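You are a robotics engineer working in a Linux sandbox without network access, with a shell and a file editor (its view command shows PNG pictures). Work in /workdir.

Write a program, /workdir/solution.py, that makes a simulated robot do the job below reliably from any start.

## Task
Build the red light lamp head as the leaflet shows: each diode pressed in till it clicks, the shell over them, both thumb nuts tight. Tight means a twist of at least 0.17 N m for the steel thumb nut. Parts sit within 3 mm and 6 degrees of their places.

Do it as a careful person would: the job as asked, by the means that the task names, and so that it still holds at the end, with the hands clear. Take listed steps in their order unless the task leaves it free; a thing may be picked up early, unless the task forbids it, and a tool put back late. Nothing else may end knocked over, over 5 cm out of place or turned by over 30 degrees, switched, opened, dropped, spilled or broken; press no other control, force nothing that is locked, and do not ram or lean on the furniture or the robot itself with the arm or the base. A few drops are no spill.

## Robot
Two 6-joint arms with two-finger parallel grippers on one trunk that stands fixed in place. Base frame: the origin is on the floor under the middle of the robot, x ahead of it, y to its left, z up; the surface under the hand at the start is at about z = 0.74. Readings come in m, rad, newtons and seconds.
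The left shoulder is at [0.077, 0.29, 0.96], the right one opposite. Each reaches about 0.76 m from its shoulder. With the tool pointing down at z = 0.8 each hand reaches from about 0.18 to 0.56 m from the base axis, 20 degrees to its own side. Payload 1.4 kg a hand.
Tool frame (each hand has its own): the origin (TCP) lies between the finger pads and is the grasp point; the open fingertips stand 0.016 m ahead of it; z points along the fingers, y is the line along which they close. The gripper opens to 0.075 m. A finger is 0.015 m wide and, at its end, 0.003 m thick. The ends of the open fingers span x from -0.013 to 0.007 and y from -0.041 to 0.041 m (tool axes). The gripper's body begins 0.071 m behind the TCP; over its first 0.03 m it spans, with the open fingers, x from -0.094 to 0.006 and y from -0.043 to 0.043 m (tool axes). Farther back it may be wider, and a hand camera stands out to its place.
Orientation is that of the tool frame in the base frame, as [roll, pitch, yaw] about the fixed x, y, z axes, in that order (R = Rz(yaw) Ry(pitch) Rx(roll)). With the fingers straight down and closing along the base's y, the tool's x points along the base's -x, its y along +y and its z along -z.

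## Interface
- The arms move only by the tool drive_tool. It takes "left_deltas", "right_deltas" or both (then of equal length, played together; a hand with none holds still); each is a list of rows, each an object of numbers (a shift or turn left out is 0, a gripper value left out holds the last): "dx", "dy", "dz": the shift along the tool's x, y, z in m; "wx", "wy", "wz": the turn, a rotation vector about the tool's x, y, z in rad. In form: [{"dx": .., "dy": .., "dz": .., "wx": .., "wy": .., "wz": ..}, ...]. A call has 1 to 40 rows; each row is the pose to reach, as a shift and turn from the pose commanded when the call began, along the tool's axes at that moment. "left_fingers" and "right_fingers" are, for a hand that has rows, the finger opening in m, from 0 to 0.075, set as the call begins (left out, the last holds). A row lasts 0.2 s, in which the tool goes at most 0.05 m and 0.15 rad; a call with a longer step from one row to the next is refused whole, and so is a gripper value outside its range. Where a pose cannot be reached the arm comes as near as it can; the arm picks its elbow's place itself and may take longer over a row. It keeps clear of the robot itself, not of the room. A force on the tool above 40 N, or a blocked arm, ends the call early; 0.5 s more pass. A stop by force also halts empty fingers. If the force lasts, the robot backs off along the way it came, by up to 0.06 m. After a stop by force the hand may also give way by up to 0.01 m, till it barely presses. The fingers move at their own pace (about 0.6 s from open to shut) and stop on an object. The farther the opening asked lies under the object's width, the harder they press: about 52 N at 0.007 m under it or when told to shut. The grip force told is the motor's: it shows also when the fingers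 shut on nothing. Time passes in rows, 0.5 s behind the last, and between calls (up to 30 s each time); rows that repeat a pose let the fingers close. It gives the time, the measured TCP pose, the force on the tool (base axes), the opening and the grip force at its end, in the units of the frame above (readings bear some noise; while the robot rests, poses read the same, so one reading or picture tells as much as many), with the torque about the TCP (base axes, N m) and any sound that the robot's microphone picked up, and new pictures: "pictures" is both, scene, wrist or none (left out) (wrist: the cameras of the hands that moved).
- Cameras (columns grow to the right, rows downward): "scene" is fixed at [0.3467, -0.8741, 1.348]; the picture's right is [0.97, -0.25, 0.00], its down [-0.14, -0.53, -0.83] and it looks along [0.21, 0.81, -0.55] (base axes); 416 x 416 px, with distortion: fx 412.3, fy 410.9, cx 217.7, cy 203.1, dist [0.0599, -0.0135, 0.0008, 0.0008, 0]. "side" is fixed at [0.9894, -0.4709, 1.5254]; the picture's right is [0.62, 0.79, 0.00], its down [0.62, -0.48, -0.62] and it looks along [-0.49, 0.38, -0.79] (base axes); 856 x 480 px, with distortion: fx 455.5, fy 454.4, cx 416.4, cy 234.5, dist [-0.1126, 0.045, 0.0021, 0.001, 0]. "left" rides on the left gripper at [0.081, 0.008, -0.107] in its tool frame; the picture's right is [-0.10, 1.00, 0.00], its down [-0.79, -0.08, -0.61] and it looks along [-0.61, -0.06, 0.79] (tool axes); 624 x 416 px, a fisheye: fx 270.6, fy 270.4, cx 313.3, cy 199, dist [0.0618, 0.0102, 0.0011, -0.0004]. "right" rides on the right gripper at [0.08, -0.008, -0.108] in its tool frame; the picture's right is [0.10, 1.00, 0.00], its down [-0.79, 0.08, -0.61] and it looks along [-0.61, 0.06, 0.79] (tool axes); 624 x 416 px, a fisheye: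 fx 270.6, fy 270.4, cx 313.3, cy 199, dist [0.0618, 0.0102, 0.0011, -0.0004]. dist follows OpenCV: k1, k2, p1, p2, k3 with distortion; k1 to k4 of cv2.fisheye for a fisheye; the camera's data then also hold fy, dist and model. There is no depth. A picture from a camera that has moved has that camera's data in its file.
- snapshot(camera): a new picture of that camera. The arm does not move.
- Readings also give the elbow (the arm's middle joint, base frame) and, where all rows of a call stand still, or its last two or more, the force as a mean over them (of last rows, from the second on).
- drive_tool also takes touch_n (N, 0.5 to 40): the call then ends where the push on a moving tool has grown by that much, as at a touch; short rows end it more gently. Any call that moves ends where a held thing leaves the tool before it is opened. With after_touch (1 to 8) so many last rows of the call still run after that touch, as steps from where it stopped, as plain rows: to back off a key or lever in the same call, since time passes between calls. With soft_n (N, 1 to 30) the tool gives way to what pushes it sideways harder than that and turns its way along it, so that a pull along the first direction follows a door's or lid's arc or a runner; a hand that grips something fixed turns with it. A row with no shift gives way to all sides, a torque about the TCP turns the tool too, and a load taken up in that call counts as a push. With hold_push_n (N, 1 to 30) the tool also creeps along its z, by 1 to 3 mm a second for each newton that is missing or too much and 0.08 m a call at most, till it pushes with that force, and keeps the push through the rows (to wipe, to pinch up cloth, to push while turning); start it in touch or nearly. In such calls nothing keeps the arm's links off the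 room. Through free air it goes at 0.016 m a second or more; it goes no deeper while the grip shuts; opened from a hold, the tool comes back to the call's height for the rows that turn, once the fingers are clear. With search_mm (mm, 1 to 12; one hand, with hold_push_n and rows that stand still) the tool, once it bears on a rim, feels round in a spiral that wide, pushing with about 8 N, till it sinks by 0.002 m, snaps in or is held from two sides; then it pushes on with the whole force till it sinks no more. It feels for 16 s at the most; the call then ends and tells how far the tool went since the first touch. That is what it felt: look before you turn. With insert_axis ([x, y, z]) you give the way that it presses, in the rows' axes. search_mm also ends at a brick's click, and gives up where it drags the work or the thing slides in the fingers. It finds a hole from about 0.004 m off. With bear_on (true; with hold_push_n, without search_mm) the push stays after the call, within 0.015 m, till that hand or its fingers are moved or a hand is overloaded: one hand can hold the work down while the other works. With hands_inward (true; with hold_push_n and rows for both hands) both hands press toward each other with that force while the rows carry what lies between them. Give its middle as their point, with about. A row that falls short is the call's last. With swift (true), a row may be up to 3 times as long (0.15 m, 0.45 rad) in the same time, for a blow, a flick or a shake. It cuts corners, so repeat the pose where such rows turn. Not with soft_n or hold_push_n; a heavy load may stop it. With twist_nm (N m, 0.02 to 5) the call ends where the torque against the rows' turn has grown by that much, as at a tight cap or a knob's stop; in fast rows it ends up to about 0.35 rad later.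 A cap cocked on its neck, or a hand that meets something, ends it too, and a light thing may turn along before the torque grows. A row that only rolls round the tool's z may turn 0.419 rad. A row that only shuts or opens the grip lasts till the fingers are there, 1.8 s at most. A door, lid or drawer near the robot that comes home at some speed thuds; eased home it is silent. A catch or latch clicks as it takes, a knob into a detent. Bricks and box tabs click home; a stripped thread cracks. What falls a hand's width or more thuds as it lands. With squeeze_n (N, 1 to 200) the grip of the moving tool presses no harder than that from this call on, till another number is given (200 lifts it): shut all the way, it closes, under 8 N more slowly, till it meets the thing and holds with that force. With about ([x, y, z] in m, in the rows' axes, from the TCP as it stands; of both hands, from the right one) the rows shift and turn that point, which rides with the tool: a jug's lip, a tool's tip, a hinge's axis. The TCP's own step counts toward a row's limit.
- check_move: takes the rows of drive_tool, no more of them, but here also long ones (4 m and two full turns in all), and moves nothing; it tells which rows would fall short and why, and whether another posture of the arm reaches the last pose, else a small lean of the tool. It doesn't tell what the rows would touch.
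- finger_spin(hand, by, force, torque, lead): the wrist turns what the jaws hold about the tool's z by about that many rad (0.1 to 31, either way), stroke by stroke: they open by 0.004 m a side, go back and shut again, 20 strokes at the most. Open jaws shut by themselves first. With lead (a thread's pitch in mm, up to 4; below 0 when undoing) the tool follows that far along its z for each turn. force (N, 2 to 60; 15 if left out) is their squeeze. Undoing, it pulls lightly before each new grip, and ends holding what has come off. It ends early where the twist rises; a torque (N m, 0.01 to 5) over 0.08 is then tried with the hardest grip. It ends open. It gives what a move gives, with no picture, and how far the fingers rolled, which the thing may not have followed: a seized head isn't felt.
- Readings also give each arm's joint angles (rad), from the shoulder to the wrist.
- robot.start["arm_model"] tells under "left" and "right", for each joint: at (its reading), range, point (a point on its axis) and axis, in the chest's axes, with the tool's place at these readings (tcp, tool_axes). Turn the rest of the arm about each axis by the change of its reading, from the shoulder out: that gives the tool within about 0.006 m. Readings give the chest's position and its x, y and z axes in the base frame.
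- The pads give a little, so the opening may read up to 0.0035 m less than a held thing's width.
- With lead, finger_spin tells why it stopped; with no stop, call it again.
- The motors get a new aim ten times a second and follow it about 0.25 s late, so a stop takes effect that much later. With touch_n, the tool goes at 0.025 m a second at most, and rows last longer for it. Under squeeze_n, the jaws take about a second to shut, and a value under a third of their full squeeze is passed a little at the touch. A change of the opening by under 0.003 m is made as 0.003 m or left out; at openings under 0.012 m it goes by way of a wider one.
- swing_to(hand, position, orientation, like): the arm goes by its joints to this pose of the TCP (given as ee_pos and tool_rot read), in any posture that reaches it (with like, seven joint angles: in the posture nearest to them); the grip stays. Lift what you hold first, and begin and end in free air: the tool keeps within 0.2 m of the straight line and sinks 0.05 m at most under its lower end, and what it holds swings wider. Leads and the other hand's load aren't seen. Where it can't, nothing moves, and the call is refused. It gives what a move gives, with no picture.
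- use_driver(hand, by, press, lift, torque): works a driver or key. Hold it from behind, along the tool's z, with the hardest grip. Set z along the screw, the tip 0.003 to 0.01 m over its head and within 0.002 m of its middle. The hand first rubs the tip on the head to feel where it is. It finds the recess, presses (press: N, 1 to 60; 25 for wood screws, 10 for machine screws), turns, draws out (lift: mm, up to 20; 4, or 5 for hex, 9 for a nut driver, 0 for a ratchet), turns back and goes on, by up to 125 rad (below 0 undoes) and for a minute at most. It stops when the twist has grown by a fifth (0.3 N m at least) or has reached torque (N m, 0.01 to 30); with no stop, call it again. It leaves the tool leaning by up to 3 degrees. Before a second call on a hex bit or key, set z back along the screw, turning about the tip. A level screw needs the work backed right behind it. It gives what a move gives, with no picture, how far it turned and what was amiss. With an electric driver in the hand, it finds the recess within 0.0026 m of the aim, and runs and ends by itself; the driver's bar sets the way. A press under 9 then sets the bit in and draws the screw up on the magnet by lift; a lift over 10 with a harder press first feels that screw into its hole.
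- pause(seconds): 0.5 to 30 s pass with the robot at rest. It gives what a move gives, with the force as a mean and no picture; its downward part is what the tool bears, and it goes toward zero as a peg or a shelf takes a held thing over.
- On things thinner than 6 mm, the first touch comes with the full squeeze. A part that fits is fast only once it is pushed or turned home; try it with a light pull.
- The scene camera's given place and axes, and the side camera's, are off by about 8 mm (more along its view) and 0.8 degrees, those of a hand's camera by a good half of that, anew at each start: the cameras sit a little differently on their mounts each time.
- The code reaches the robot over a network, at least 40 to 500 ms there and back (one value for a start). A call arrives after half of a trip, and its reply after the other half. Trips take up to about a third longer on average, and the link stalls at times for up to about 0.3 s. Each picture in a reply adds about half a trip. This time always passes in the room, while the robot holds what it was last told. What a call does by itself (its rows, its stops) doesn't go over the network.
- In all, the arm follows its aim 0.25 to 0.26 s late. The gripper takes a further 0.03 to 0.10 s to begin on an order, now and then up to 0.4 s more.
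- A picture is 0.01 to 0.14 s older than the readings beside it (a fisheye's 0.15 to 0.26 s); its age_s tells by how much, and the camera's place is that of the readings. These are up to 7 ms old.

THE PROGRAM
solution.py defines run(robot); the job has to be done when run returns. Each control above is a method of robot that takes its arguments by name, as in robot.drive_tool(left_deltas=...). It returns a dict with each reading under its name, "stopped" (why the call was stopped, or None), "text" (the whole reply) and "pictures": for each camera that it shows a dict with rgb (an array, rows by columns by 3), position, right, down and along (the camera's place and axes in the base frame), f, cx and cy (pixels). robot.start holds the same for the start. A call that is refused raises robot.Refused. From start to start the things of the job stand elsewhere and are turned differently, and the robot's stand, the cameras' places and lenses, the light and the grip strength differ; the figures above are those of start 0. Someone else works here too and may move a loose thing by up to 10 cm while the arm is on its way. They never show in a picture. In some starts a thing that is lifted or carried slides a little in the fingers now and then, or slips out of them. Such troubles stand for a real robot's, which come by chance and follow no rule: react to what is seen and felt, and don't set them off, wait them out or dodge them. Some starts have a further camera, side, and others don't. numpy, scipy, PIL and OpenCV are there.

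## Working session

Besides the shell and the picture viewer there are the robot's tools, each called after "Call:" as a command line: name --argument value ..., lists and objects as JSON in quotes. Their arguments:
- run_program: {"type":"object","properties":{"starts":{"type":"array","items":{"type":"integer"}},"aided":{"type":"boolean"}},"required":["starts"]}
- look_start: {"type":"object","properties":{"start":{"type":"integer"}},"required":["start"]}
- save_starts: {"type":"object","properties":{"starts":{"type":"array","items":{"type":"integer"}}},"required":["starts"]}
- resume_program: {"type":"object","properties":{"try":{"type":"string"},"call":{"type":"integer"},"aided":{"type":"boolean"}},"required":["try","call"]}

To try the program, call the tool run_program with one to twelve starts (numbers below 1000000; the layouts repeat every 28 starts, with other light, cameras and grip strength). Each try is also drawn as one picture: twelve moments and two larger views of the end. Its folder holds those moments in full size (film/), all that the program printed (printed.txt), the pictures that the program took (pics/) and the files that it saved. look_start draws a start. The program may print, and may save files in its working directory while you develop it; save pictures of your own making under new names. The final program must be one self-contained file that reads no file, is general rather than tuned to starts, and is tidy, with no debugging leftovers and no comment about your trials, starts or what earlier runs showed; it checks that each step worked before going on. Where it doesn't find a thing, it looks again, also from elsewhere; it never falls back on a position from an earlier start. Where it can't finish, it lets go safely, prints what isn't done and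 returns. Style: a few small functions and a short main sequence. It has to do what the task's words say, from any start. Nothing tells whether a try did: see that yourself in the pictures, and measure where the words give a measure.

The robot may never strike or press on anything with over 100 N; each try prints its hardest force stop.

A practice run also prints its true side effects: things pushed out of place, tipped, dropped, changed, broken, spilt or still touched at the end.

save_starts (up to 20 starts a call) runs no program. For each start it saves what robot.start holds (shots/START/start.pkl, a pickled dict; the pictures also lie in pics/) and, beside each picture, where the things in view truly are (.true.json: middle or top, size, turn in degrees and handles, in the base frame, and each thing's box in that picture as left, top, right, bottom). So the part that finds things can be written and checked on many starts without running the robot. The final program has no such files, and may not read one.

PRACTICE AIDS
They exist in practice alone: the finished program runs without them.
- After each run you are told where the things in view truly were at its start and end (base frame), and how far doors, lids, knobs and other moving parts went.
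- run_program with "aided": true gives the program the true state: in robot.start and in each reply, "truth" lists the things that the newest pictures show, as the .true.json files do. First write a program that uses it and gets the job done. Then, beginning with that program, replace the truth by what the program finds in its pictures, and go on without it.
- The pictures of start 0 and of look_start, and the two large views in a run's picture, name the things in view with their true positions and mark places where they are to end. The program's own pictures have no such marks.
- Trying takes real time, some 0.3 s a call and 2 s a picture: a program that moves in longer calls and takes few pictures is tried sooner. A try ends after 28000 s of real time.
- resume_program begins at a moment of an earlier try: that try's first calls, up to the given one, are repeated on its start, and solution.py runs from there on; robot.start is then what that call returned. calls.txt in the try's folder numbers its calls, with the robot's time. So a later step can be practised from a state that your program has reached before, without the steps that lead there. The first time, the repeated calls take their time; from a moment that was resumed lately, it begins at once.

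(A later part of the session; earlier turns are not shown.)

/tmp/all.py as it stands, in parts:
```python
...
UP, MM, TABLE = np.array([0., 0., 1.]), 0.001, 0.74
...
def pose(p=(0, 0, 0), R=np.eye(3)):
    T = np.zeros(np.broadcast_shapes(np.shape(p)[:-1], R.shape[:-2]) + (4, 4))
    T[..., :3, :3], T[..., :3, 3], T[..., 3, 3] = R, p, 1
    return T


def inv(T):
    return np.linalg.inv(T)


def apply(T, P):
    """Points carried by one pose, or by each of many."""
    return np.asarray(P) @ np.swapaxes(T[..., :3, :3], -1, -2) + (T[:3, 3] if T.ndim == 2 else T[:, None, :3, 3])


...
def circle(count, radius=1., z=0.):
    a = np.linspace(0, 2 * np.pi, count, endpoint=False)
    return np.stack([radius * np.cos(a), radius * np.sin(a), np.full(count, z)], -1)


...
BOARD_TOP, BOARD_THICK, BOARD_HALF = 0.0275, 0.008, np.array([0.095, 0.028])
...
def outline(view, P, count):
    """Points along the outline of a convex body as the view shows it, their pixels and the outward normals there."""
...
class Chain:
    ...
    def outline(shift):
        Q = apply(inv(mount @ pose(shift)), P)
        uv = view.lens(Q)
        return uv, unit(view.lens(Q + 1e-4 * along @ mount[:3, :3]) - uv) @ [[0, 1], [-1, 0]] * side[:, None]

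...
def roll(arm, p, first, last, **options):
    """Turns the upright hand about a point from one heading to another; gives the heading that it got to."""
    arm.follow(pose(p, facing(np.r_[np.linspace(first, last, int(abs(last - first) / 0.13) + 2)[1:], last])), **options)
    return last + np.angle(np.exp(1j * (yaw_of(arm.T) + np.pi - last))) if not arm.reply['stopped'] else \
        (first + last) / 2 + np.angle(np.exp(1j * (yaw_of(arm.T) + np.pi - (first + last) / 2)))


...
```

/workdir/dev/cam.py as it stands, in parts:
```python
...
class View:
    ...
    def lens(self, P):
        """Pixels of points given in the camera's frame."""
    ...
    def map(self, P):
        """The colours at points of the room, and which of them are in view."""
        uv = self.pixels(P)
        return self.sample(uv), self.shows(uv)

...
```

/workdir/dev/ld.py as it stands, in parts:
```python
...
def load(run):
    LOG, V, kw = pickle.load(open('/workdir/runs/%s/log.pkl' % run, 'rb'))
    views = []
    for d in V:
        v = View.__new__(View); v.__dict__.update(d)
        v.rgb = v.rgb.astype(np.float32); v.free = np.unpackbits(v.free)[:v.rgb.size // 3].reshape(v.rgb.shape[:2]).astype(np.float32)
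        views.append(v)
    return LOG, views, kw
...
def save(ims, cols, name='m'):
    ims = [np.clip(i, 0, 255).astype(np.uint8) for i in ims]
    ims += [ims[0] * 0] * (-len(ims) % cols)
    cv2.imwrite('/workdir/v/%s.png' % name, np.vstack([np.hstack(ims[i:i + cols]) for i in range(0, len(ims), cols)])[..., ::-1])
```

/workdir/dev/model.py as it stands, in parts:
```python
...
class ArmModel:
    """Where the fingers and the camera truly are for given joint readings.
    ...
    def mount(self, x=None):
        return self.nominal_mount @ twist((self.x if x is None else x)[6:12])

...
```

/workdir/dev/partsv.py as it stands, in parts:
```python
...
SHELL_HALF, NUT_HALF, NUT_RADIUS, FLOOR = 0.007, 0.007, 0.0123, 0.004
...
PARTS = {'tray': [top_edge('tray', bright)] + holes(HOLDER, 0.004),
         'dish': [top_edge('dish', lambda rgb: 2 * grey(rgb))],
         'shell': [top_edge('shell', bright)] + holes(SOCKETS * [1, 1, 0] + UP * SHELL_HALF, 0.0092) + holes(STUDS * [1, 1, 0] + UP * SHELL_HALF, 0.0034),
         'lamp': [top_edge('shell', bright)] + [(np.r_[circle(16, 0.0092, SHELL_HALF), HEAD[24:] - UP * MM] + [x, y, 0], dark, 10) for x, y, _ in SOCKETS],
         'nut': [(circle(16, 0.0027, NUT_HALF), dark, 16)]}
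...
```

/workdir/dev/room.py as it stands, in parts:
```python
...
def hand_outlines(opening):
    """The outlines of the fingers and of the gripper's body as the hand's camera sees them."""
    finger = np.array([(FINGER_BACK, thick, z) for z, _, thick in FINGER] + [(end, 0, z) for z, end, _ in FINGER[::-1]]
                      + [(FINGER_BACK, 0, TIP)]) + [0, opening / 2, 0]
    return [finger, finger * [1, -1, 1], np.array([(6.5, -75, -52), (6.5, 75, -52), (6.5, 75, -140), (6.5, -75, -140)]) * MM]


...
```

```bash
cd /workdir/dev && cat diodes.py shell.py nuts.py main.py xlog.py ld.py mk.sh
```

```text
from small import *

# ---------------------------------------------------------------- step 3: the diodes

# The leaflet's pattern: the sockets of each colour, in the order in which they are filled.
PATTERN = {'red': (0, 3, 4, 7), 'black': (1, 2, 5, 6)}


def press_in(arm, sink, socket):
    """Presses the upright diode in the hand into a socket; tells whether it went in."""
    seat, headings = SOCKETS[socket] + UP * 0.0055, yaw_of(sink.T) + np.arange(4) * np.pi / 2
    poses = pose(apply(sink.T, seat) + UP * 0.018, facing(headings))
    k = arm.choose(poses, np.array([0.5, 0, 0.5, 0]), lambda k: arm.rate(poses[k], BODY, 0.02) + 4 * np.maximum(0.6 - arm.model.room(poses[k]), 0))
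    home, clicks = None if k is None else hover(arm, sink, seat, headings[k]), arm.clicks
    if home is None:
        return False
    arm.push(28, search_mm=4)
    say('   pressed', (arm.T - home)[:3, 3] * 1e3, 'F', arm.force)  #dbg
    for attempt in range(3):
        if arm.clicks > clicks or arm.T[2, 3] - home[2, 3] > 0.004:
            break
        if attempt:
            arm.push(1.5)
            arm.grip(0.022)
            arm.grip(0)
        arm.push(30)
        say('   pressed again', (arm.T - home)[:3, 3] * 1e3, 'F', arm.force)  #dbg
    arm.push(1.5)
    if arm.clicks == clicks and (arm.T[2, 3] - home[2, 3] > 0.004 or not holds(arm)):
        arm.rise(0.03)
        return False
    let_go(arm, 0.026)
    sink.filled[socket] = arm.clicks > clicks
    return True


def fit_diodes(left, right, sink):
    for colour, sockets in PATTERN.items():
        for socket in sockets:
            TAG[0] = 'd%d' % socket  #dbg
            fit_part(left, right, sink, 'diode', colour, lambda arm: press_in(arm, sink, socket))
            if not sink.filled[socket]:
                raise Stuck('a %s diode did not click' % colour)
            say('DONE', socket, 'real %.0f' % (time.time() - T0))  #dbg
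from diodes import *

# ---------------------------------------------------------------- step 4: the shell

def seat_poses(sink, grasp):
    """The hand's poses at which the shell, held by this grasp, is home either way round."""
    return sink.T @ SHELL_SEAT @ pose(R=turn([0, np.pi])) @ inv(grasp)


def take_shell(arm, sink):
    """Looks closely at the loose shell and takes it across its width; tells whether it came along."""
    for shell in of_kind(arm.things, 'shell'):
        match, T = fit_shell(arm.survey(apply(shell.T, shell.corners(4)), 2, 0.2), shell.T)
        say('   shell %.2f' % match, T[:3, 3] * 1e3, T[:3, 2] * 57, np.degrees(yaw_of(T)))  #dbg
        shell.T = pose(T[:3, 3], turn(yaw_of(T))) if T[2, 2] > np.cos(rad(3)) else T
        grasps, awkward = long_grasps(SHELL_HALF, (0.006, 0.008, 0.01))
        grasps, awkward = np.r_[grasps, grasps], np.r_[awkward, awkward + 1] + 100 * np.tile(grasps[:, 2, 3], 2)
        openings, poses = np.repeat([0.072, 0.064], len(grasps) // 2), shell.T @ inv(grasps)
        further = lambda k: [arm.rate(poses[[i]], hand_points(openings[i]), 0.003, [shell])[0]
                             + arm.rate(seat_poses(sink, grasps[i]), BODY, 0.02).min() for i in k]
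        k = arm.choose(poses, awkward, further) if match > 0.45 else None

        def sighted(view):
            match, T = align(view, PARTS['shell'], shell.T)
            return T if match > 0.4 else None

        if k is not None:
            say('   plan', grasps[k][:3, 3] * 1e3, 'tilt %.0f' % np.degrees(np.arcsin(-poses[k][2, 0])), openings[k], arm.cost)  #dbg
            shell.grasp, shell.width = grasps[k], 2 * BOARD_HALF[1]
            return take(arm, shell, openings[k], 30, sighted)
    return False


def aim_shell(arm, sink):
    """Holds the shell beside the sink and sees both in one picture; gives the hand's pose for putting it home, or None."""
    shell, homes = arm.held, seat_poses(sink, arm.held.grasp)
    way, side = (a.astype(int) for a in grid((0, 1), (-1, 1)))
    poses = shifted(homes[way], UP * 0.04 + np.outer(side, sink.T[:3, 1]) * 0.075)
    k = arm.choose(poses, 0 * way, lambda k: arm.rate(poses[k], BODY, 0.02) + arm.rate(homes[way[k]], BODY, 0.02))
    if k is None:
        return None
    arm.travel(poses[k])
    view = arm.look()
    match, T = fit_shell([view], arm.T @ shell.grasp)
    say('   in hand %.2f' % match, untwist(inv(arm.T @ shell.grasp) @ T) * [1e3, 1e3, 1e3, 57, 57, 57])  #dbg
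    shell.grasp = inv(arm.T) @ T if match > 0.45 else shell.grasp
    view.free *= cv2.fillPoly(np.ones_like(view.free), [outline(view, apply(T, shell.corners(4) * 1.05), 80)[1].astype(np.int32)], 0)
    S = search_sink(view, sink, 0.12)
    return None if S is None else shifted(seat_poses(sink, shell.grasp)[way[k]], S[:3, 3] - sink.at)


def lower_shell(arm, home):
    """Feels the held shell onto the studs and over the diodes, and lets go if it went all the way."""
    arm.move(shifted(home, UP * 0.04), pace=0.01)
    arm.move(shifted(home, UP * 0.031), pace=0.004)
    arm.settle(shifted(home, UP * 0.031), 0.0005)
    check_shell(arm)  #dbg
    down = (-UP @ arm.T[:3, :3]).tolist()
    for _ in range(2):
        if holds(arm) and arm.T[2, 3] - home[2, 3] > 0.003:
            arm.push(10, search_mm=4, insert_axis=down)
            say('   lowered', (arm.T - home)[:3, 3] * 1e3, arm.force)  #dbg
    if holds(arm) and arm.T[2, 3] - home[2, 3] < 0.003:
        arm.push(1.5)
        let_go(arm, 0.07)
        return True
    arm.rise(home[2, 3] + 0.045 - arm.T[2, 3])
    return False


def shell_is_home(arm, sink):
    """Whether the shell shows level on the board, with the diodes in its holes."""
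    seat = sink.T @ SHELL_SEAT
    match, T = fit_shell(arm.survey(apply(seat, SOCKETS * [1.5, 1.5, 0]), 2, 0.17), seat, 'lamp')
    say('   home? %.2f' % match, untwist(inv(seat) @ T) * [1e3, 1e3, 1e3, 57, 57, 57])  #dbg
    return match > 0.5 and abs(T[2, 3] - seat[2, 3]) < 0.003 and T[2, 2] > np.cos(rad(2.5))


def lay_shell_down(arm):
    places, cost = free_places(arm.things, BOARD_HALF + [0, 0.014])
    poses = shifted(places, UP * SHELL_HALF) @ inv(arm.held.grasp)
    k = arm.choose(poses, cost, lambda k: arm.rate(poses[k], hand_points(OPEN), 0.003))
    if k is None:
        raise Stuck('no free place was found for the shell')
    set_down(arm, poses[k])


def fit_the_shell(left, right, sink):
    TAG[0] = 'shell'  #dbg
    for attempt in range(6):
        if attempt:
            survey(left, sink)
        draw_sink_near(left, right, sink)
        for _ in range(4 * take_shell(right, sink)):
            home = aim_shell(right, sink)
            if home is None or not holds(right) or lower_shell(right, home) or not holds(right):
                break
        if holds(right):
            lay_shell_down(right)
        elif not of_kind(right.things, 'shell') and shell_is_home(right, sink):
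            sink.covered = True
            say('DONE shell', 'real %.0f' % (time.time() - T0))  #dbg
            return
    raise Stuck('the shell could not be put over the diodes')
from shell import *

# ---------------------------------------------------------------- step 5: the thumb nuts

# A nut drops onto its stud till the thread takes, so far above its seat; it then runs freely for most of that.
THREAD, PITCH, FREE_RUN = 0.005, 0.0008, 30
NUT_SEAT, NUT_IN_HAND = BOARD_TOP + 2 * SHELL_HALF + NUT_HALF, 0.0155


def roll_range(arm, sink, p):
    """The first and last heading of the widest clockwise turn that the upright hand can make at a point."""
    headings = arm.outward(p) + np.arange(2.3, -2.3, -0.05)
    blocked = np.flatnonzero(np.r_[True, arm.rate(pose(p, facing(headings)), BODY, 0.015, [sink]) > 0.5, True])
    k = np.diff(blocked).argmax()
    if blocked[k + 1] - blocked[k] < 20:
        raise Stuck('the hand cannot turn a nut where the lamp stands')
    return headings[blocked[k]], headings[blocked[k + 1] - 2]


def roll(arm, p, first, last, **options):
    """Turns the upright hand about a point from one heading to another; gives the heading that it got to."""
    arm.follow(pose(p, facing(np.r_[np.linspace(first, last, int(abs(last - first) / 0.13) + 2)[1:], last])), **options)
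    return last + np.angle(np.exp(1j * (yaw_of(arm.T) + np.pi - last))) if not arm.reply['stopped'] else \
        (first + last) / 2 + np.angle(np.exp(1j * (yaw_of(arm.T) + np.pi - (first + last) / 2)))


def start_nut(arm, sink, stud):
    """Drops the upright nut in the hand onto a stud and turns it till the thread takes; tells whether it went on."""
    start = stud * [1, 1, 0] + UP * (NUT_SEAT + THREAD)
    first, last = roll_range(arm, sink, apply(sink.T, start) + UP * NUT_IN_HAND)
    home = hover(arm, sink, start, first)
    if home is None:
        return False
    arm.push(7, search_mm=4)
    say('   dropped', (arm.T - home)[:3, 3] * 1e3, arm.force)  #dbg
    if arm.T[2, 3] - home[2, 3] > 0.004 or not holds(arm):
        arm.rise(0.03)
        return False
    sink.turned = first - roll(arm, arm.T[:3, 3], first, last, hold_push_n=5)
    say('   first turn %.1f' % sink.turned, (arm.T - home)[:3, 3] * 1e3, arm.force, arm.moment * 100)  #dbg
    release_nut(arm)
    return True


def release_nut(arm):
    arm.push(1.5)
    arm.drive([shifted(arm.aim, UP * 0.002)] * 3, 2 * NUT_RADIUS + 0.014)
    arm.held = None


def regrip_nut(arm, sink, stud):
    """Turns the open hand back above the nut and grips it anew; gives the point to turn about and the range of the turn."""
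    grip = stud * [1, 1, 0] + UP * (NUT_SEAT + NUT_IN_HAND + max(THREAD - sink.turned * PITCH / (2 * np.pi), 0))
    for _ in range(4):
        first, last = roll_range(arm, sink, apply(sink.T, grip))
        now = (first + last) / 2 + np.angle(np.exp(1j * (yaw_of(arm.T) + np.pi - (first + last) / 2)))
        arm.rise(0.012)
        arm.catch_up()
        roll(arm, apply(sink.T, grip) + UP * 0.014, now, first)
        arm.catch_up()
        S = search_sink(arm.look(), sink, 0.12)
        if S is None:
            arm.rise(0.03)
            refind_sink(arm, sink)
            arm.travel(pose(apply(sink.T, grip) + UP * 0.03, facing(first)), fingers=2 * NUT_RADIUS + 0.014)
            continue
        T = pose(apply(S, grip), facing(first))
        arm.follow([shifted(T, UP * 0.012), T, T], pace=0.005)
        arm.settle(T, tries=2)
        check_nut(arm, sink, T)  #dbg
        arm.grip(0)
        if abs(arm.opening + 0.0012 - 2 * NUT_RADIUS) < 0.003:
            return T[:3, 3], first, last
        say('   bad grip', arm.opening)  #dbg
        arm.grip(2 * NUT_RADIUS + 0.014)
    raise Stuck('a nut could not be gripped on its stud')


def twist_home(arm, sink, p, heading, last):
    """Bears down on the gripped nut and turns it by small steps; tells whether it got so tight that the lamp turned along.

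    Under that load the lamp's friction on the table is about twice the twist that is asked for.
    """
    arm.push(26)
    resight_sink(arm.look(), sink)
    while heading - 0.3 > last:
        before = sink.T
        reached = roll(arm, arm.T[:3, 3] * [0, 0, 1] + p * [1, 1, 0], heading, heading - 0.3, hold_push_n=26)
        seen = search_sink(arm.look(), sink, 0.06)
        along = -yaw_of(inv(before) @ sink.T)
        say('   step %.2f turned %.1f along %.1f match %.2f' % (heading - reached, sink.turned, np.degrees(along), sink.match), (arm.T[:3, 3] - p) * 1e3, arm.force, 'Mz %.2f' % arm.moment[2], 'open %.1f' % (arm.opening * 1e3), truth_of('sink', 'nut', p))  #dbg
        sink.turned, heading = sink.turned + heading - reached, reached
        if seen is None or along > 0.09:
            return seen is not None
    return False


def tighten(arm, sink, stud):
    for _ in range(30):
        p, first, last = regrip_nut(arm, sink, stud)
        if sink.turned < FREE_RUN - 1:
            sink.turned += first - roll(arm, p, first, max(last, first + sink.turned - FREE_RUN), hold_push_n=4)
            say('   stroke to %.1f' % sink.turned, (arm.T[:3, 3] - p) * 1e3, arm.force, 'Mz %.2f' % arm.moment[2])  #dbg
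            tight = False
        else:
            tight = twist_home(arm, sink, p, first, last)
        release_nut(arm)
        if tight:
            arm.rise(0.04)
            return
    raise Stuck('a nut did not get tight')


def fit_nuts(left, right, sink):
    for stud in STUDS:
        TAG[0] = 'nut%d' % (stud[0] > 0)  #dbg
        draw_sink_near(left, right, sink)
        tighten(fit_part(left, right, sink, 'nut', 'steel', lambda arm: start_nut(arm, sink, stud)), sink, stud)
        say('DONE nut', 'real %.0f' % (time.time() - T0))  #dbg
from nuts import *

# ---------------------------------------------------------------- the job

def run(robot):
    np.random.seed(0)
    sink = Thing('sink', on_table(0.48, -0.1))
    sink.filled, sink.covered, things = {}, False, [sink]
    left, right = Arm(robot, 'left', things), Arm(robot, 'right', things)
    left.other, right.other = right, left
    try:
        TAG[0] = 'cal'  #dbg
        calibrate_arms(robot, (right, left), sink)
        first = sink.T
        TAG[0] = 'survey'  #dbg
        survey(left, sink)
        TAG[0] = 'sink'  #dbg
        draw_sink_near(left, right, sink)
        refine_calibration((right, left), sink, first)
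        fit_diodes(left, right, sink)
        keep(left, right, sink, 'diodes')  #dbg
        fit_the_shell(left, right, sink)
        keep(left, right, sink, 'shell')  #dbg
        fit_nuts(left, right, sink)
        left.park()
        right.park()
    except Stuck as reason:
        print('Not done:', reason)
    finally:  #dbg
        dump(S=sink.T, models=(left.model.x, right.model.x), kept=KEPT)  #dbg
import pickle, time
np.set_printoptions(precision=1, suppress=True, linewidth=200)
LOG, VIEWS, TAG, T0 = [], [], [''], time.time()


def say(*a):
    print(*a, file=open('notes.txt', 'a'))


def trace(arm, r):
    LOG.append(dict(side=arm.side, tag=TAG[0], aim=getattr(arm, 'aim', None), T=arm.T, q=arm.q, force=arm.force, opening=arm.opening, clock=r['clock'], moment=arm.moment))
    extra = [l for l in r['text'].split('\n') if not l.startswith(('left_', 'right_', 'chest', 'clock', 'taken')) and 'joints allow' not in l]
    extra = [l for l in extra if 'as much as was asked' not in l and not l.startswith('stops so far')]
    if extra: say('   [t=%.1f %s]' % (r['clock'], TAG[0]), [l.split('; the commanded')[0] for l in extra])


def trace_view(view, r, arm):
    view.truth, view.tag, view.n, view.tool, view.q, view.side, view.opening = r.get('truth'), TAG[0], len(VIEWS), arm.T, arm.q, arm.side, arm.opening
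    view.clock = LOG[-1]['clock']
    VIEWS.append(view)


def dump(**kw):
    V = [dict(v.__dict__, rgb=v.rgb.astype(np.uint8), free=np.packbits(v.free > 0.5)) for v in VIEWS]
    pickle.dump((LOG, V, kw), open('log.pkl', 'wb'))


def nearest_truth(view, name, p):
    ts = [t for t in (view.truth or []) if t['name'].endswith(name)]
    return min(ts, key=lambda t: norm(np.array(t['centre']) - p)) if ts else None


def check(view, d):
    t = nearest_truth(view, d.kind, d.at)
    say('%s t=%.0f v%d %s' % (TAG[0], view.clock, view.n, d.colour), d.at * 1e3, 'tilt %.0f az %.0f m %.2f tries %d' % (np.degrees(np.arccos(d.T[2, 2])), np.degrees(np.arctan2(d.T[1, 2], d.T[0, 2])), getattr(d, 'match', 0), d.tries), t and ('true', ((d.at - t['centre']) * 1e3).round(1).tolist(), t['tilt']) or '')


def check_hover(arm, sink, point, goal):
    out = ['   hover miss', untwist(inv(goal) @ arm.T) * [1e3, 1e3, 1e3, 57, 57, 57]]
    if VIEWS[-1].truth:
        v = arm.look(); t, s = nearest_truth(v, arm.held.kind, arm.T[:3, 3]), nearest_truth(v, 'sink', sink.at)
        if t and s: out += ['true offset', (t['centre'] - apply(nearer_twin(on_table(*s['centre'][:2], rad(s['yaw'])), sink.T), point)) * 1e3, t['tilt']]
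    say(*out)


def truth_of(a, b, p):
    return [(t['centre'], t['yaw'], t['tilt']) for t in (nearest_truth(VIEWS[-1], a, p), nearest_truth(VIEWS[-1], b, p)) if t]


def check_shell(arm):
    if VIEWS[-1].truth:
        arm.look(); say('   over', truth_of('sink', 'shell', arm.T[:3, 3]))


def check_nut(arm, sink, T):
    say('   regrip t=%.0f match %.2f yaw %.1f' % (arm.reply['clock'], sink.match, np.degrees(yaw_of(sink.T))), (arm.T - T)[:3, 3] * 1e3, T[:3, 3] * 1e3, truth_of('sink', 'nut', T[:3, 3]))


KEPT = {}


def keep(left, right, sink, name):
    KEPT[name] = dict(clock=max(left.reply['clock'], right.reply['clock']), sink=sink.T.tolist(), filled=dict(sink.filled), covered=sink.covered,
                      things=[(t.kind, t.T.tolist(), t.colour) for t in left.things if t is not sink],
                      arms=[dict(x=a.model.x.tolist(), aim=a.aim.tolist(), q=a.q.tolist(), parked=a.parked) for a in (left, right)])
import pickle, sys, glob, time
from cam import *
np.set_printoptions(precision=1, suppress=True, linewidth=200)
def load(run):
    LOG, V, kw = pickle.load(open('/workdir/runs/%s/log.pkl' % run, 'rb'))
    views = []
    for d in V:
        v = View.__new__(View); v.__dict__.update(d)
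        v.rgb = v.rgb.astype(np.float32); v.free = np.unpackbits(v.free)[:v.rgb.size // 3].reshape(v.rgb.shape[:2]).astype(np.float32)
        views.append(v)
    return LOG, views, kw
def runs(prefix):
    return sorted((p.split('/')[-2] for p in glob.glob('/workdir/runs/%s*/log.pkl' % prefix)), key=lambda r: (r[:3], int(r.split('start')[1])))
def save(ims, cols, name='m'):
    ims = [np.clip(i, 0, 255).astype(np.uint8) for i in ims]
    ims += [ims[0] * 0] * (-len(ims) % cols)
    cv2.imwrite('/workdir/v/%s.png' % name, np.vstack([np.hstack(ims[i:i + cols]) for i in range(0, len(ims), cols)])[..., ::-1])
#!/bin/bash
# mk.sh files... ; FINAL=1 strips the debugging lines
cd /workdir/dev
for f in "$@"; do grep -v '^from [a-z_]* import \*' $f | sed '/./,$!d'; echo; echo; done > /tmp/all.py
if [ -n "$FINAL" ]; then grep -v '#dbg' /tmp/all.py | sed -e :a -e '/^\n*$/{$d;N;ba' -e '}' > ../solution.py; else cp /tmp/all.py ../solution.py; fi
python3 -m py_compile ../solution.py && echo built $(wc -l < ../solution.py)
```

```bash
cd /workdir && ls runs/028_start3 runs/028_start5; grep -n "nut0" runs/028_start3/notes.txt | head -3; sed -n '/DONE shell/,$p' runs/028_start3/notes.txt | cut -c1-260 | grep -v '^   \[t' | tail -70
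```

```text
runs/028_start3:
calls.txt
film
film.png
log.pkl
notes.txt
pics
printed.txt
solution.py

runs/028_start5:
calls.txt
film
film.png
notes.txt
pics
printed.txt
solution.py
115:nut0 t=1071 v116 steel [ 404.  -307.7  751. ] tilt 0 az 0 m 0.00 tries 0 ('true', [-11.0, -4.7, 0.0], 0)
119:   [t=1116.4 nut0] ['the right tool went since the first touch: [-0.0003, 0.0001, -0.0014]']
DONE shell real 1111
bench [300.9 -36.6 740. ] 41.13387839900874 0.16000000000000192
nut 0.54 0.97 [ 404.  -307.7  751. ]
nut0 t=1071 v116 steel [ 404.  -307.7  751. ] tilt 0 az 0 m 0.00 tries 0 ('true', [-11.0, -4.7, 0.0], 0)
   plan right lean 0 at [ 0.  0. 12.] w 0.0246 0.014 tilt -0 roll 0 cost 0.7 of 0.8
   take: seen shift [ 0.  -0.2 -0. ] miss [-0.4  1.3  0.8  0.1 -0.1 -0.1] F [ 0.1  0.1 -0.2]
   hover miss [ 0.7  0.8  0.6  0.1 -0.  -0.2] true offset [ 1.  -0.8 10.5] 0
   dropped [-2.2  1.  -2.2] [ 0.8 -0.6  6.7]
   first turn 2.9 [-2.   1.9 -2.7] [ 1.7 -2.9  8.1] [ 4.  1. -1.]
   regrip t=1139 match 0.61 yaw 40.6 [-1.3  1.2 -0.5] [242.3 -87.2 809.5] [([0.31, -0.035, 0.767], -139.0, 0), ([0.251, -0.086, 0.792], 2.0, 0)]
   stroke to 5.9 [-1.2  1.1 -1.1] [ 1.4 -1.1  7. ] Mz 0.03
   regrip t=1164 match 0.58 yaw 40.5 [-0.2  0.8 -0.6] [242.6 -87.2 809. ] [([0.31, -0.035, 0.767], -139.0, 0), ([0.251, -0.086, 0.792], -172.0, 0)]
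   stroke to 8.9 [-1.3  0.9 -1.1] [-1.  -3.2  5. ] Mz 0.02
   regrip t=1186 match 0.58 yaw 40.6 [-0.6  0.3  0.1] [242.7 -86.7 808.2] [([0.31, -0.035, 0.767], -139.0, 0), ([0.251, -0.086, 0.792], 19.0, 0)]
   stroke to 11.8 [-0.9  0.3 -0.9] [ 0.7 -2.   8.3] Mz 0.00
   regrip t=1211 match 0.56 yaw 40.5 [ 0.  -0.5  0.2] [242.8 -87.2 808.5] [([0.31, -0.035, 0.767], -139.0, 0), ([0.252, -0.086, 0.791], -148.0, 0)]
   stroke to 14.8 [-1.2  1.  -1.3] [-0.6 -1.1  6.7] Mz -0.01
   regrip t=1235 match 0.53 yaw 40.6 [-0.4 -1.  -0.7] [243.  -87.  807.7] [([0.31, -0.035, 0.767], -139.0, 0), ([0.252, -0.086, 0.791], 41.0, 0)]
   stroke to 17.7 [-1.4  1.6 -2. ] [ 0.3 -2.1  6.7] Mz 0.01
   regrip t=1259 match 0.52 yaw 40.6 [ 0.4 -1.4 -0.7] [243.  -87.2 807.3] [([0.311, -0.035, 0.767], -139.0, 0), ([0.252, -0.086, 0.79], -128.0, 0)]
   stroke to 20.7 [-0.6  1.3 -1.7] [-1.1 -0.7  4.5] Mz -0.01
   regrip t=1283 match 0.58 yaw 40.7 [ 0.3 -0.3  0.1] [243.5 -86.9 806.9] [([0.311, -0.035, 0.767], -139.0, 0), ([0.252, -0.086, 0.79], 65.0, 0)]
   stroke to 23.6 [-0.9  1.  -1.4] [-1.  -1.2 10.3] Mz 0.00
   regrip t=1307 match 0.55 yaw 40.7 [ 0.5 -0.7  0.2] [244.  -87.2 806.8] [([0.311, -0.035, 0.767], -139.0, 0), ([0.253, -0.087, 0.79], -105.0, 0)]
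   stroke to 26.6 [-1.   1.5 -1.2] [-1.  -1.4  7.9] Mz 0.04
   regrip t=1332 match 0.56 yaw 40.8 [ 0.7 -0.6 -0.2] [244.7 -87.6 806.5] [([0.312, -0.035, 0.767], -138.0, 0), ([0.253, -0.087, 0.789], 83.0, 0)]
   stroke to 29.6 [-0.9  1.9 -1.3] [-0.2 -1.7 10.3] Mz 0.02
   regrip t=1357 match 0.49 yaw 41.1 [ 0.8 -1.3  0.5] [244.6 -87.7 805.7] [([0.312, -0.035, 0.767], -138.0, 0), ([0.254, -0.087, 0.789], -88.0, 0)]
   step 0.29 turned 29.6 along -0.0 match 0.06 [-0.3 -1.7 -2.1] [-2.5  2.2 25.3] Mz -0.03 open 23.4 [([0.312, -0.035, 0.767], -138.0, 0), ([0.254, -0.087, 0.789], -104.0, 0)]
   regrip t=1377 match 0.57 yaw 41.2 [-0.5  1.  -0.2] [245.3 -87.5 805.4] [([0.312, -0.035, 0.767], -138.0, 0), ([0.254, -0.087, 0.789], -104.0, 0)]
   step 0.29 turned 29.9 along -0.0 match 0.14 [-1.3 -0.6 -3.3] [-1.4  2.  25.9] Mz 0.06 open 23.4 [([0.313, -0.035, 0.767], -138.0, 0), ([0.254, -0.087, 0.789], -121.0, 0)]
   regrip t=1397 match 0.56 yaw 41.2 [ 0.   0.  -0.4] [245.1 -87.6 805.7] [([0.313, -0.035, 0.767], -138.0, 0), ([0.254, -0.087, 0.789], -122.0, 0)]
   step 0.29 turned 30.2 along 0.0 match 0.05 [-0.8 -1.2 -3.5] [-0.5  1.1 24.8] Mz 0.01 open 23.1 [([0.312, -0.035, 0.767], -138.0, 0), ([0.254, -0.087, 0.789], -137.0, 0)]
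   regrip t=1417 match 0.58 yaw 41.2 [ 0.1  0.5 -0.2] [245.3 -87.5 805.4] [([0.312, -0.035, 0.767], -138.0, 0), ([0.254, -0.087, 0.789], -137.0, 0)]
   step 0.30 turned 30.4 along 0.0 match 0.05 [-0.3 -0.3 -2.4] [-1.6  3.1 24.5] Mz 0.01 open 23.7 [([0.313, -0.035, 0.767], -138.0, 0), ([0.255, -0.087, 0.789], -154.0, 0)]
   regrip t=1435 match 0.57 yaw 41.3 [-0.1  0.5  0.1] [245.8 -87.8 805.5] [([0.313, -0.035, 0.767], -138.0, 0), ([0.255, -0.087, 0.789], -154.0, 0)]
   step 0.29 turned 30.7 along -0.0 match 0.07 [-1.3 -0.9 -2.4] [-0.9  3.5 24.8] Mz -0.01 open 22.9 [([0.313, -0.035, 0.767], -138.0, 0), ([0.255, -0.087, 0.789], -169.0, 0)]
   regrip t=1456 match 0.56 yaw 41.4 [0.9 0.4 0.1] [245.9 -87.7 805.4] [([0.313, -0.035, 0.767], -138.0, 0), ([0.255, -0.087, 0.789], -169.0, 0)]
   step 0.29 turned 31.0 along 0.0 match 0.10 [-0.4 -0.8 -2.2] [-1.3  1.3 24.5] Mz 0.01 open 23.7 [([0.313, -0.035, 0.767], -138.0, 0), ([0.256, -0.087, 0.789], 175.0, 0)]
   regrip t=1476 match 0.60 yaw 41.6 [-0.4  0.3 -0.1] [246.4 -88.1 805.3] [([0.313, -0.035, 0.767], -138.0, 0), ([0.256, -0.087, 0.789], 175.0, 0)]
   step 0.29 turned 31.3 along 0.0 match 0.17 [-1.3 -1.1 -2.6] [-1.7  0.7 25.7] Mz 0.03 open 22.6 [([0.313, -0.035, 0.767], -138.0, 0), ([0.256, -0.087, 0.789], 159.0, 0)]
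   regrip t=1495 match 0.57 yaw 41.5 [ 0.2 -0.2 -0.2] [246.3 -88.  804.9] [([0.313, -0.035, 0.767], -138.0, 0), ([0.256, -0.087, 0.789], 159.0, 0)]
   step 0.29 turned 31.6 along 0.0 match 0.15 [-0.9 -1.2 -3. ] [-2.2  2.1 25.7] Mz 0.04 open 23.7 [([0.313, -0.035, 0.767], -138.0, 0), ([0.256, -0.087, 0.789], 143.0, 0)]
   regrip t=1515 match 0.57 yaw 41.6 [-0.3 -0.1 -0.7] [246.4 -88.1 805.6] [([0.313, -0.035, 0.767], -138.0, 0), ([0.256, -0.087, 0.789], 143.0, 0)]
   step 0.29 turned 31.9 along 0.0 match 0.17 [-1.1 -1.4 -3.3] [-1.3  3.5 23.9] Mz -0.02 open 22.9 [([0.313, -0.035, 0.767], -138.0, 0), ([0.256, -0.087, 0.789], 125.0, 0)]
   regrip t=1534 match 0.57 yaw 41.6 [-0.5 -0.1  0.4] [246.6 -88.5 805.2] [([0.313, -0.035, 0.767], -138.0, 0), ([0.256, -0.087, 0.789], 125.0, 0)]
   step 0.29 turned 32.2 along 0.0 match 0.16 [-1.7 -1.8 -2.7] [-1.6  2.5 25.2] Mz -0.01 open 23.7 [([0.313, -0.035, 0.767], -138.0, 0), ([0.256, -0.087, 0.789], 109.0, 0)]
   regrip t=1554 match 0.59 yaw 41.6 [ 0.5  0.3 -0.2] [246.3 -88.5 804.8] [([0.313, -0.035, 0.767], -138.0, 0), ([0.256, -0.088, 0.789], 109.0, 0)]
   step 0.30 turned 32.5 along 0.0 match 0.13 [-0.6 -0.6 -2.8] [-1.7  1.2 25. ] Mz 0.05 open 22.9 [([0.314, -0.035, 0.767], -138.0, 0), ([0.256, -0.088, 0.789], 90.0, 0)]
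   regrip t=1574 match 0.56 yaw 41.6 [-0.6  0.8 -0.7] [246.9 -88.4 805.2] [([0.314, -0.035, 0.767], -138.0, 0), ([0.256, -0.088, 0.789], 90.0, 0)]
   step 0.29 turned 32.8 along 0.0 match 0.18 [-0.7 -0.4 -3. ] [-0.9  3.6 24.3] Mz -0.02 open 23.7 [([0.314, -0.035, 0.767], -138.0, 0), ([0.256, -0.088, 0.789], 74.0, 0)]
   regrip t=1594 match 0.55 yaw 41.7 [0.9 0.8 0.4] [246.8 -88.3 804.9] [([0.314, -0.035, 0.767], -138.0, 0), ([0.256, -0.088, 0.789], 74.0, 0)]
   step 0.30 turned 33.1 along 0.0 match 0.06 [-0.7 -1.3 -2.6] [-1.4  2.2 25.4] Mz 0.04 open 23.4 [([0.314, -0.035, 0.767], -137.0, 0), ([0.257, -0.088, 0.788], 56.0, 0)]
   regrip t=1614 match 0.58 yaw 41.9 [-0.8  0.5 -0.7] [247.6 -88.4 804.8] [([0.314, -0.035, 0.767], -137.0, 0), ([0.257, -0.088, 0.788], 56.0, 0)]
   step 0.29 turned 33.4 along 0.0 match 0.11 [-0.9 -0.6 -3.4] [-1.7  3.1 24.6] Mz -0.01 open 23.7 [([0.314, -0.035, 0.767], -137.0, 0), ([0.257, -0.088, 0.788], 40.0, 0)]
   regrip t=1634 match 0.60 yaw 41.8 [ 0.6  0.4 -0.1] [247.3 -89.1 804.4] [([0.314, -0.035, 0.767], -137.0, 0), ([0.257, -0.088, 0.788], 39.0, 0)]
   step 0.30 turned 33.7 along 0.0 match 0.16 [-0.3 -0.4 -2.5] [-1.3  1.7 25. ] Mz 0.02 open 23.1 [([0.314, -0.035, 0.767], -137.0, 0), ([0.257, -0.088, 0.788], 21.0, 0)]
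   regrip t=1655 match 0.60 yaw 42.0 [-0.3 -0.   0.4] [247.8 -88.8 804.9] [([0.314, -0.035, 0.767], -137.0, 0), ([0.257, -0.088, 0.788], 21.0, 0)]
   step 0.29 turned 34.0 along -0.0 match 0.14 [-1.2 -1.3 -2.1] [-1.3  3.4 23.3] Mz 0.01 open 23.4 [([0.314, -0.035, 0.767], -137.0, 0), ([0.257, -0.088, 0.788], 5.0, 0)]
   regrip t=1675 match 0.56 yaw 42.0 [-0.2 -0.2 -0.7] [247.9 -88.8 805.1] [([0.314, -0.035, 0.767], -137.0, 0), ([0.257, -0.088, 0.788], 5.0, 0)]
   step 0.29 turned 34.2 along 0.0 match 0.14 [-0.9 -1.3 -3.5] [-0.6  2.4 24.4] Mz 0.01 open 23.4 [([0.314, -0.035, 0.767], -137.0, 0), ([0.257, -0.088, 0.788], -12.0, 0)]
   regrip t=1695 match 0.58 yaw 41.9 [ 0.5  0.8 -0.1] [248.2 -89.2 805. ] [([0.314, -0.035, 0.767], -137.0, 0), ([0.257, -0.088, 0.788], -13.0, 0)]
   step 0.29 turned 34.5 along -0.0 match 0.13 [-0.6 -0.2 -3.2] [-1.8  1.3 24.3] Mz -0.01 open 22.9 [([0.315, -0.035, 0.767], -137.0, 0), ([0.257, -0.088, 0.788], -24.0, 0)]
   regrip t=1715 match 0.57 yaw 42.2 [-0.6 -0.4 -1.1] [248.2 -88.9 805.1] [([0.315, -0.035, 0.767], -137.0, 0), ([0.257, -0.088, 0.788], -24.0, 0)]
   step 0.29 turned 34.8 along -0.0 match 0.16 [-0.5 -0.3 -2.4] [-2.6  2.7 24.2] Mz 0.06 open 23.7 [([0.315, -0.035, 0.767], -137.0, 0), ([0.258, -0.088, 0.788], -40.0, 0)]
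   regrip t=1736 match 0.57 yaw 42.2 [-0.7 -0.5 -0.7] [248.1 -88.9 804.7] [([0.315, -0.035, 0.767], -137.0, 0), ([0.258, -0.088, 0.788], -41.0, 0)]
   step 0.29 turned 35.1 along 0.0 match 0.14 [-0.8 -0.9 -3.1] [-0.7  1.  23.4] Mz 0.00 open 22.9 [([0.315, -0.035, 0.767], -137.0, 0), ([0.257, -0.088, 0.788], -57.0, 0)]
   regrip t=1756 match 0.58 yaw 41.9 [-0.2  0.5 -0.7] [248.7 -89.6 805. ] [([0.315, -0.035, 0.767], -137.0, 0), ([0.257, -0.088, 0.788], -57.0, 0)]
   step 0.29 turned 35.4 along -0.0 match 0.07 [-1.1 -0.1 -3.1] [-0.7  0.7 24.5] Mz -0.01 open 23.7 [([0.315, -0.035, 0.767], -137.0, 0), ([0.257, -0.088, 0.788], -73.0, 0)]
```

```bash
cd /workdir && cat runs/028_start5/printed.txt | cut -c1-300 | tail -20; tail -5 runs/028_start5/calls.txt | cut -c1-200; ls runs/028_start5/pics | wc -l; ls runs/028_start3/pics | wc -l; nproc; free -g
```

```text
433 948.5 s drive_tool
434 948.8 s snapshot
435 952.8 s drive_tool
436 953.1 s snapshot
437 958.2 s drive_tool
358
396
2
               total        used        free      shared  buff/cache   available
Mem:               3           0           3           0           0           3
Swap:              0           0           0
```

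```bash
cd /workdir/dev && cat > a8.py <<'E'
from ld import *
from partsv import *
LOG, V, kw = load('028_start3')
S = kw['S']
print(len(V), [ (v.n, v.tag, round(v.clock), round(v.opening*1e3)) for v in V[-8:]])
ims=[]
for v in V[-3:]:
    im = v.rgb.copy()
    im[v.free<0.5] *= 0.6
    T = S @ pose(UP * (BOARD_TOP + SHELL_HALF))
    for pts, sh, n in PARTS['lamp']:
        Q, uv, nn = outline(v, apply(T, pts), n)
        for p in uv: cv2.circle(im, tuple(map(int,p)), 1, (0,255,0), -1)
    ims.append(im)
save(ims,2)
E
python3 a8.py
```

```text
192 [(184, 'nut0', 1720, 24), (185, 'nut0', 1722, 24), (186, 'nut0', 1730, 39), (187, 'nut0', 1740, 23), (188, 'nut0', 1742, 23), (189, 'nut0', 1751, 39), (190, 'nut0', 1760, 24), (191, 'nut0', 1763, 24)]
```

View /workdir/v/m.png

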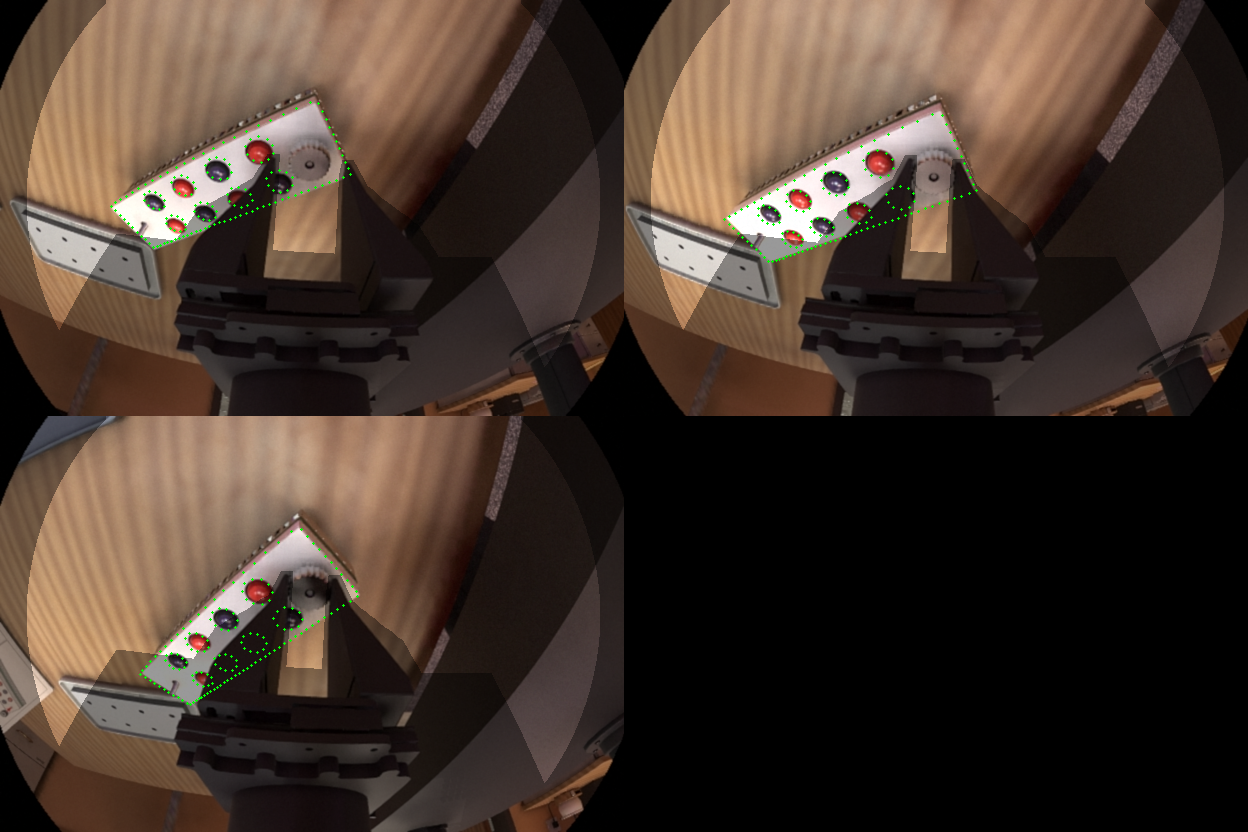

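```bash
cd /workdir/dev && cat > a9.py <<'E'
from ld import *
from model import *
LOG, V, kw = load('028_start3')
ims=[]
import pickle
start = pickle.load(open('/workdir/shots/3/start.pkl','rb'))
m = ArmModel(start, 'right'); m.x = kw['models'][1]
for lo,hi in ((70,80),(36,41),(22,25),(12,17)):
    vs=[v for v in V if lo<v.opening*1e3<hi and v.side=='right']
    if not vs: continue
    g=np.percentile([v.rgb for v in vs[:40]], 85, axis=0)
    g=cv2.resize(np.clip(g*1.6,0,255),None,fx=2,fy=2)
    op=np.mean([v.opening for v in vs]); print(len(vs), op)
    for P in hand_outlines(op):
        P=apply(inv(m.mount()),P)
        P = np.concatenate([np.linspace(a, b, 8) for a, b in zip(P, np.roll(P, -1, 0))])
        uv=vs[0].lens(P)*2+0.5
        cv2.polylines(g,[uv.round().astype(np.int32)],True,(0,255,0),1)
    ims.append(g[240:780,200:1050])
save(ims,2)
E
ls /workdir/shots | tr '\n' ' '; python3 a9.py
```

```text
0 1 10 11 12 13 14 15 16 17 18 19 2 20 21 22 23 24 25 26 27 3 4 5 6 7 8 9 31 0.07475806451612906
31 0.03865806451612902
44 0.023313636363636366
```

View /workdir/v/m.png

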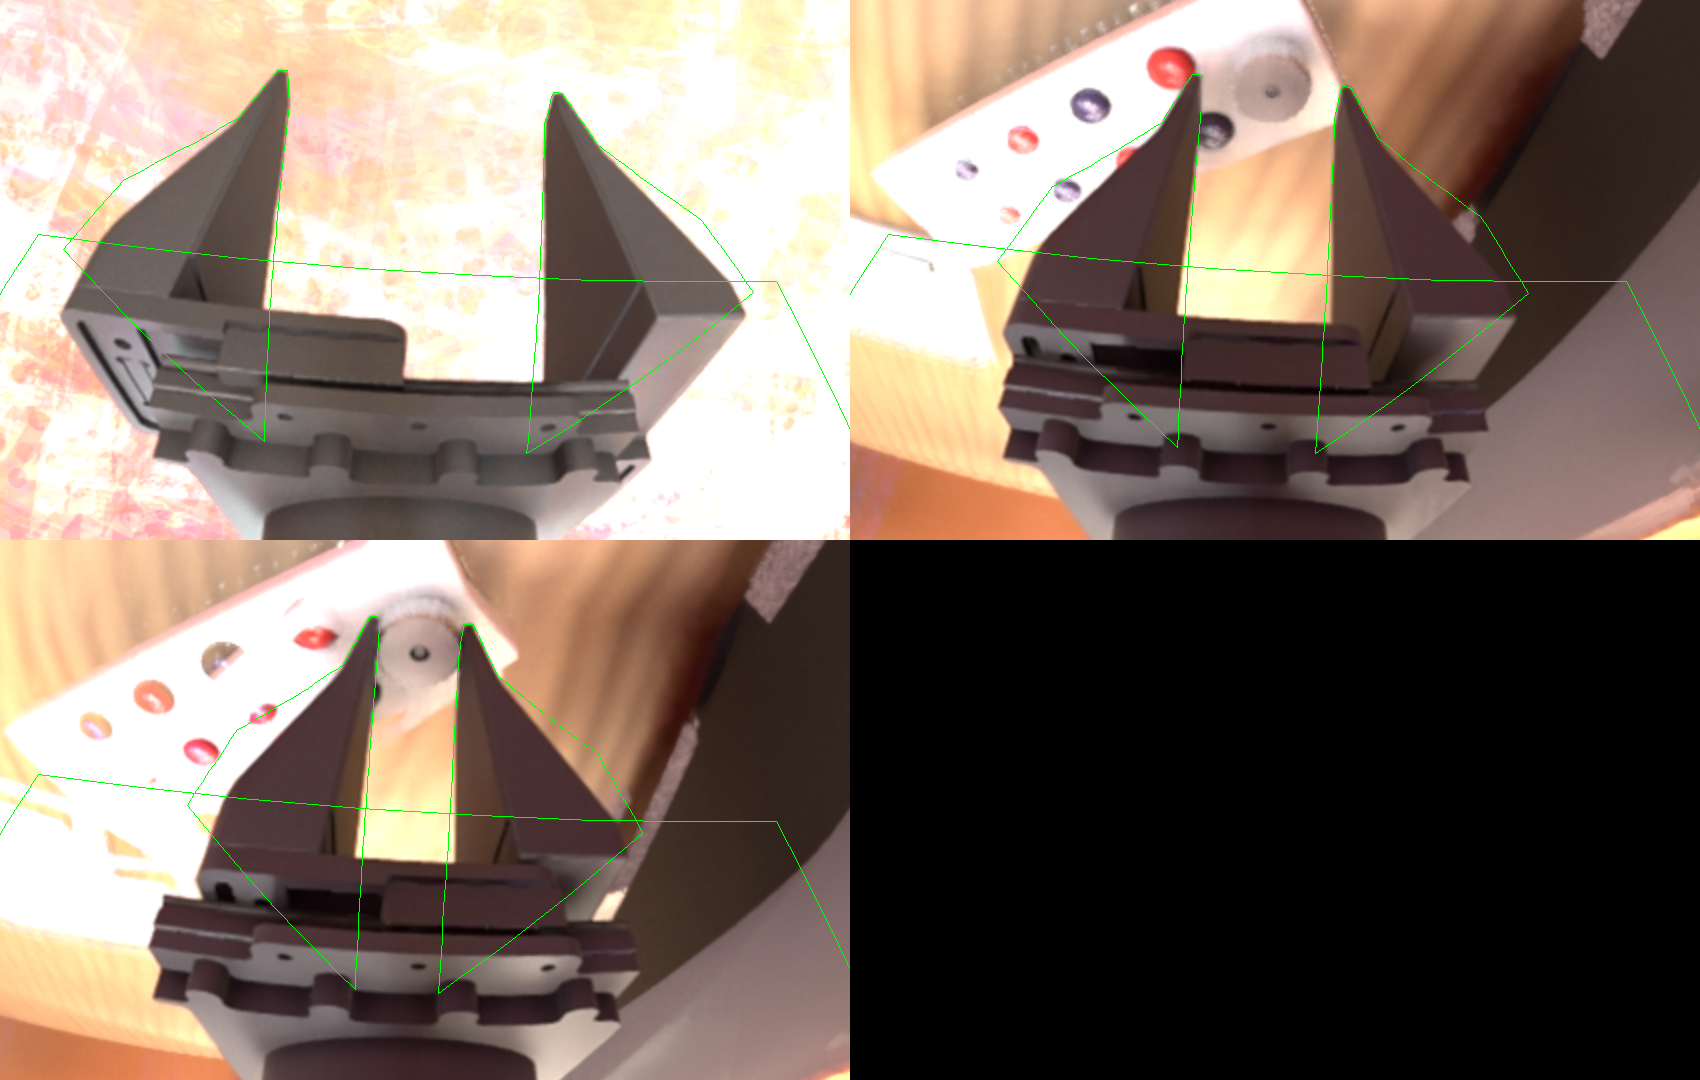

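```bash
cd /workdir/dev && cat >> a9.py <<'E'
from scipy.optimize import least_squares
def back(px,py,op,x=6.5):
    uv=np.array([(px+200-0.5)/2,(py+240-0.5)/2])
    r=least_squares(lambda a: V[-1].lens(apply(inv(m.mount()),np.array([x,a[0],a[1]])*MM))-uv,[0,-30]).x
    return abs(r[0])-op/2, r[0], r[1]
for n,(px,py,op) in dict(a=(195,240,38.7),b=(155,330,38.7),c=(665,318,38.7),d=(155,410,38.7),e=(637,425,38.7),f=(62,318,74.8),g=(745,315,74.8),h=(120,217,74.8),i=(330,315,38.7),j=(490,322,38.7),k=(238,783-540,23.3),l=(197,880-540,23.3),m=(627,857-540,23.3)).items():
    print(n,np.array(back(px,py,op)))
E
python3 a9.py | tail -13
cat > a10.py <<'E'
from ld import *
from partsv import *
ims=[]
LOG, V, kw = load('028_start1')
vs=[v for v in V if v.tag=='shell']
print([(v.n,round(v.clock),round(v.opening*1e3)) for v in vs[:8]])
for v in vs[:4][2:4]:
    im=v.rgb.copy(); im[v.free<0.5]*=0.7; ims.append(im)
del V
LOG, V, kw = load('028_start7')
vs=[v for v in V if v.tag=='shell']
print([(v.n,round(v.clock),round(v.opening*1e3)) for v in vs[:8]])
for v in vs[3:5]:
    im=v.rgb.copy(); im[v.free<0.5]*=0.7; ims.append(im)
save(ims,2)
E
python3 a10.py
```

```text
a [ 22.6 -42.  -48.8]
b [ 23.4 -42.8 -69.1]
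c [ 25.2  44.5 -60.9]
d [ 19.  -38.4 -82.8]
e [ 13.9  33.3 -81.3]
f [ 22.7 -60.1 -69.7]
g [ 25.2  62.6 -60.6]
h [ 21.9 -59.3 -45. ]
i [ -4.6 -14.8 -62.5]
j [ -7.6  11.7 -62.1]
k [ 22.  -33.7 -48.5]
l [ 23.6 -35.3 -69.9]
m [ 25.2  36.9 -60.6]
[(168, 1271, 75), (169, 1276, 75), (170, 1278, 75), (171, 1283, 72), (172, 1293, 75), (173, 1296, 75), (174, 1299, 75), (175, 1303, 75)]
[(128, 896, 75), (129, 900, 75), (130, 905, 75), (131, 910, 72), (132, 921, 56), (133, 936, 75), (134, 940, 75), (135, 946, 75)]
```

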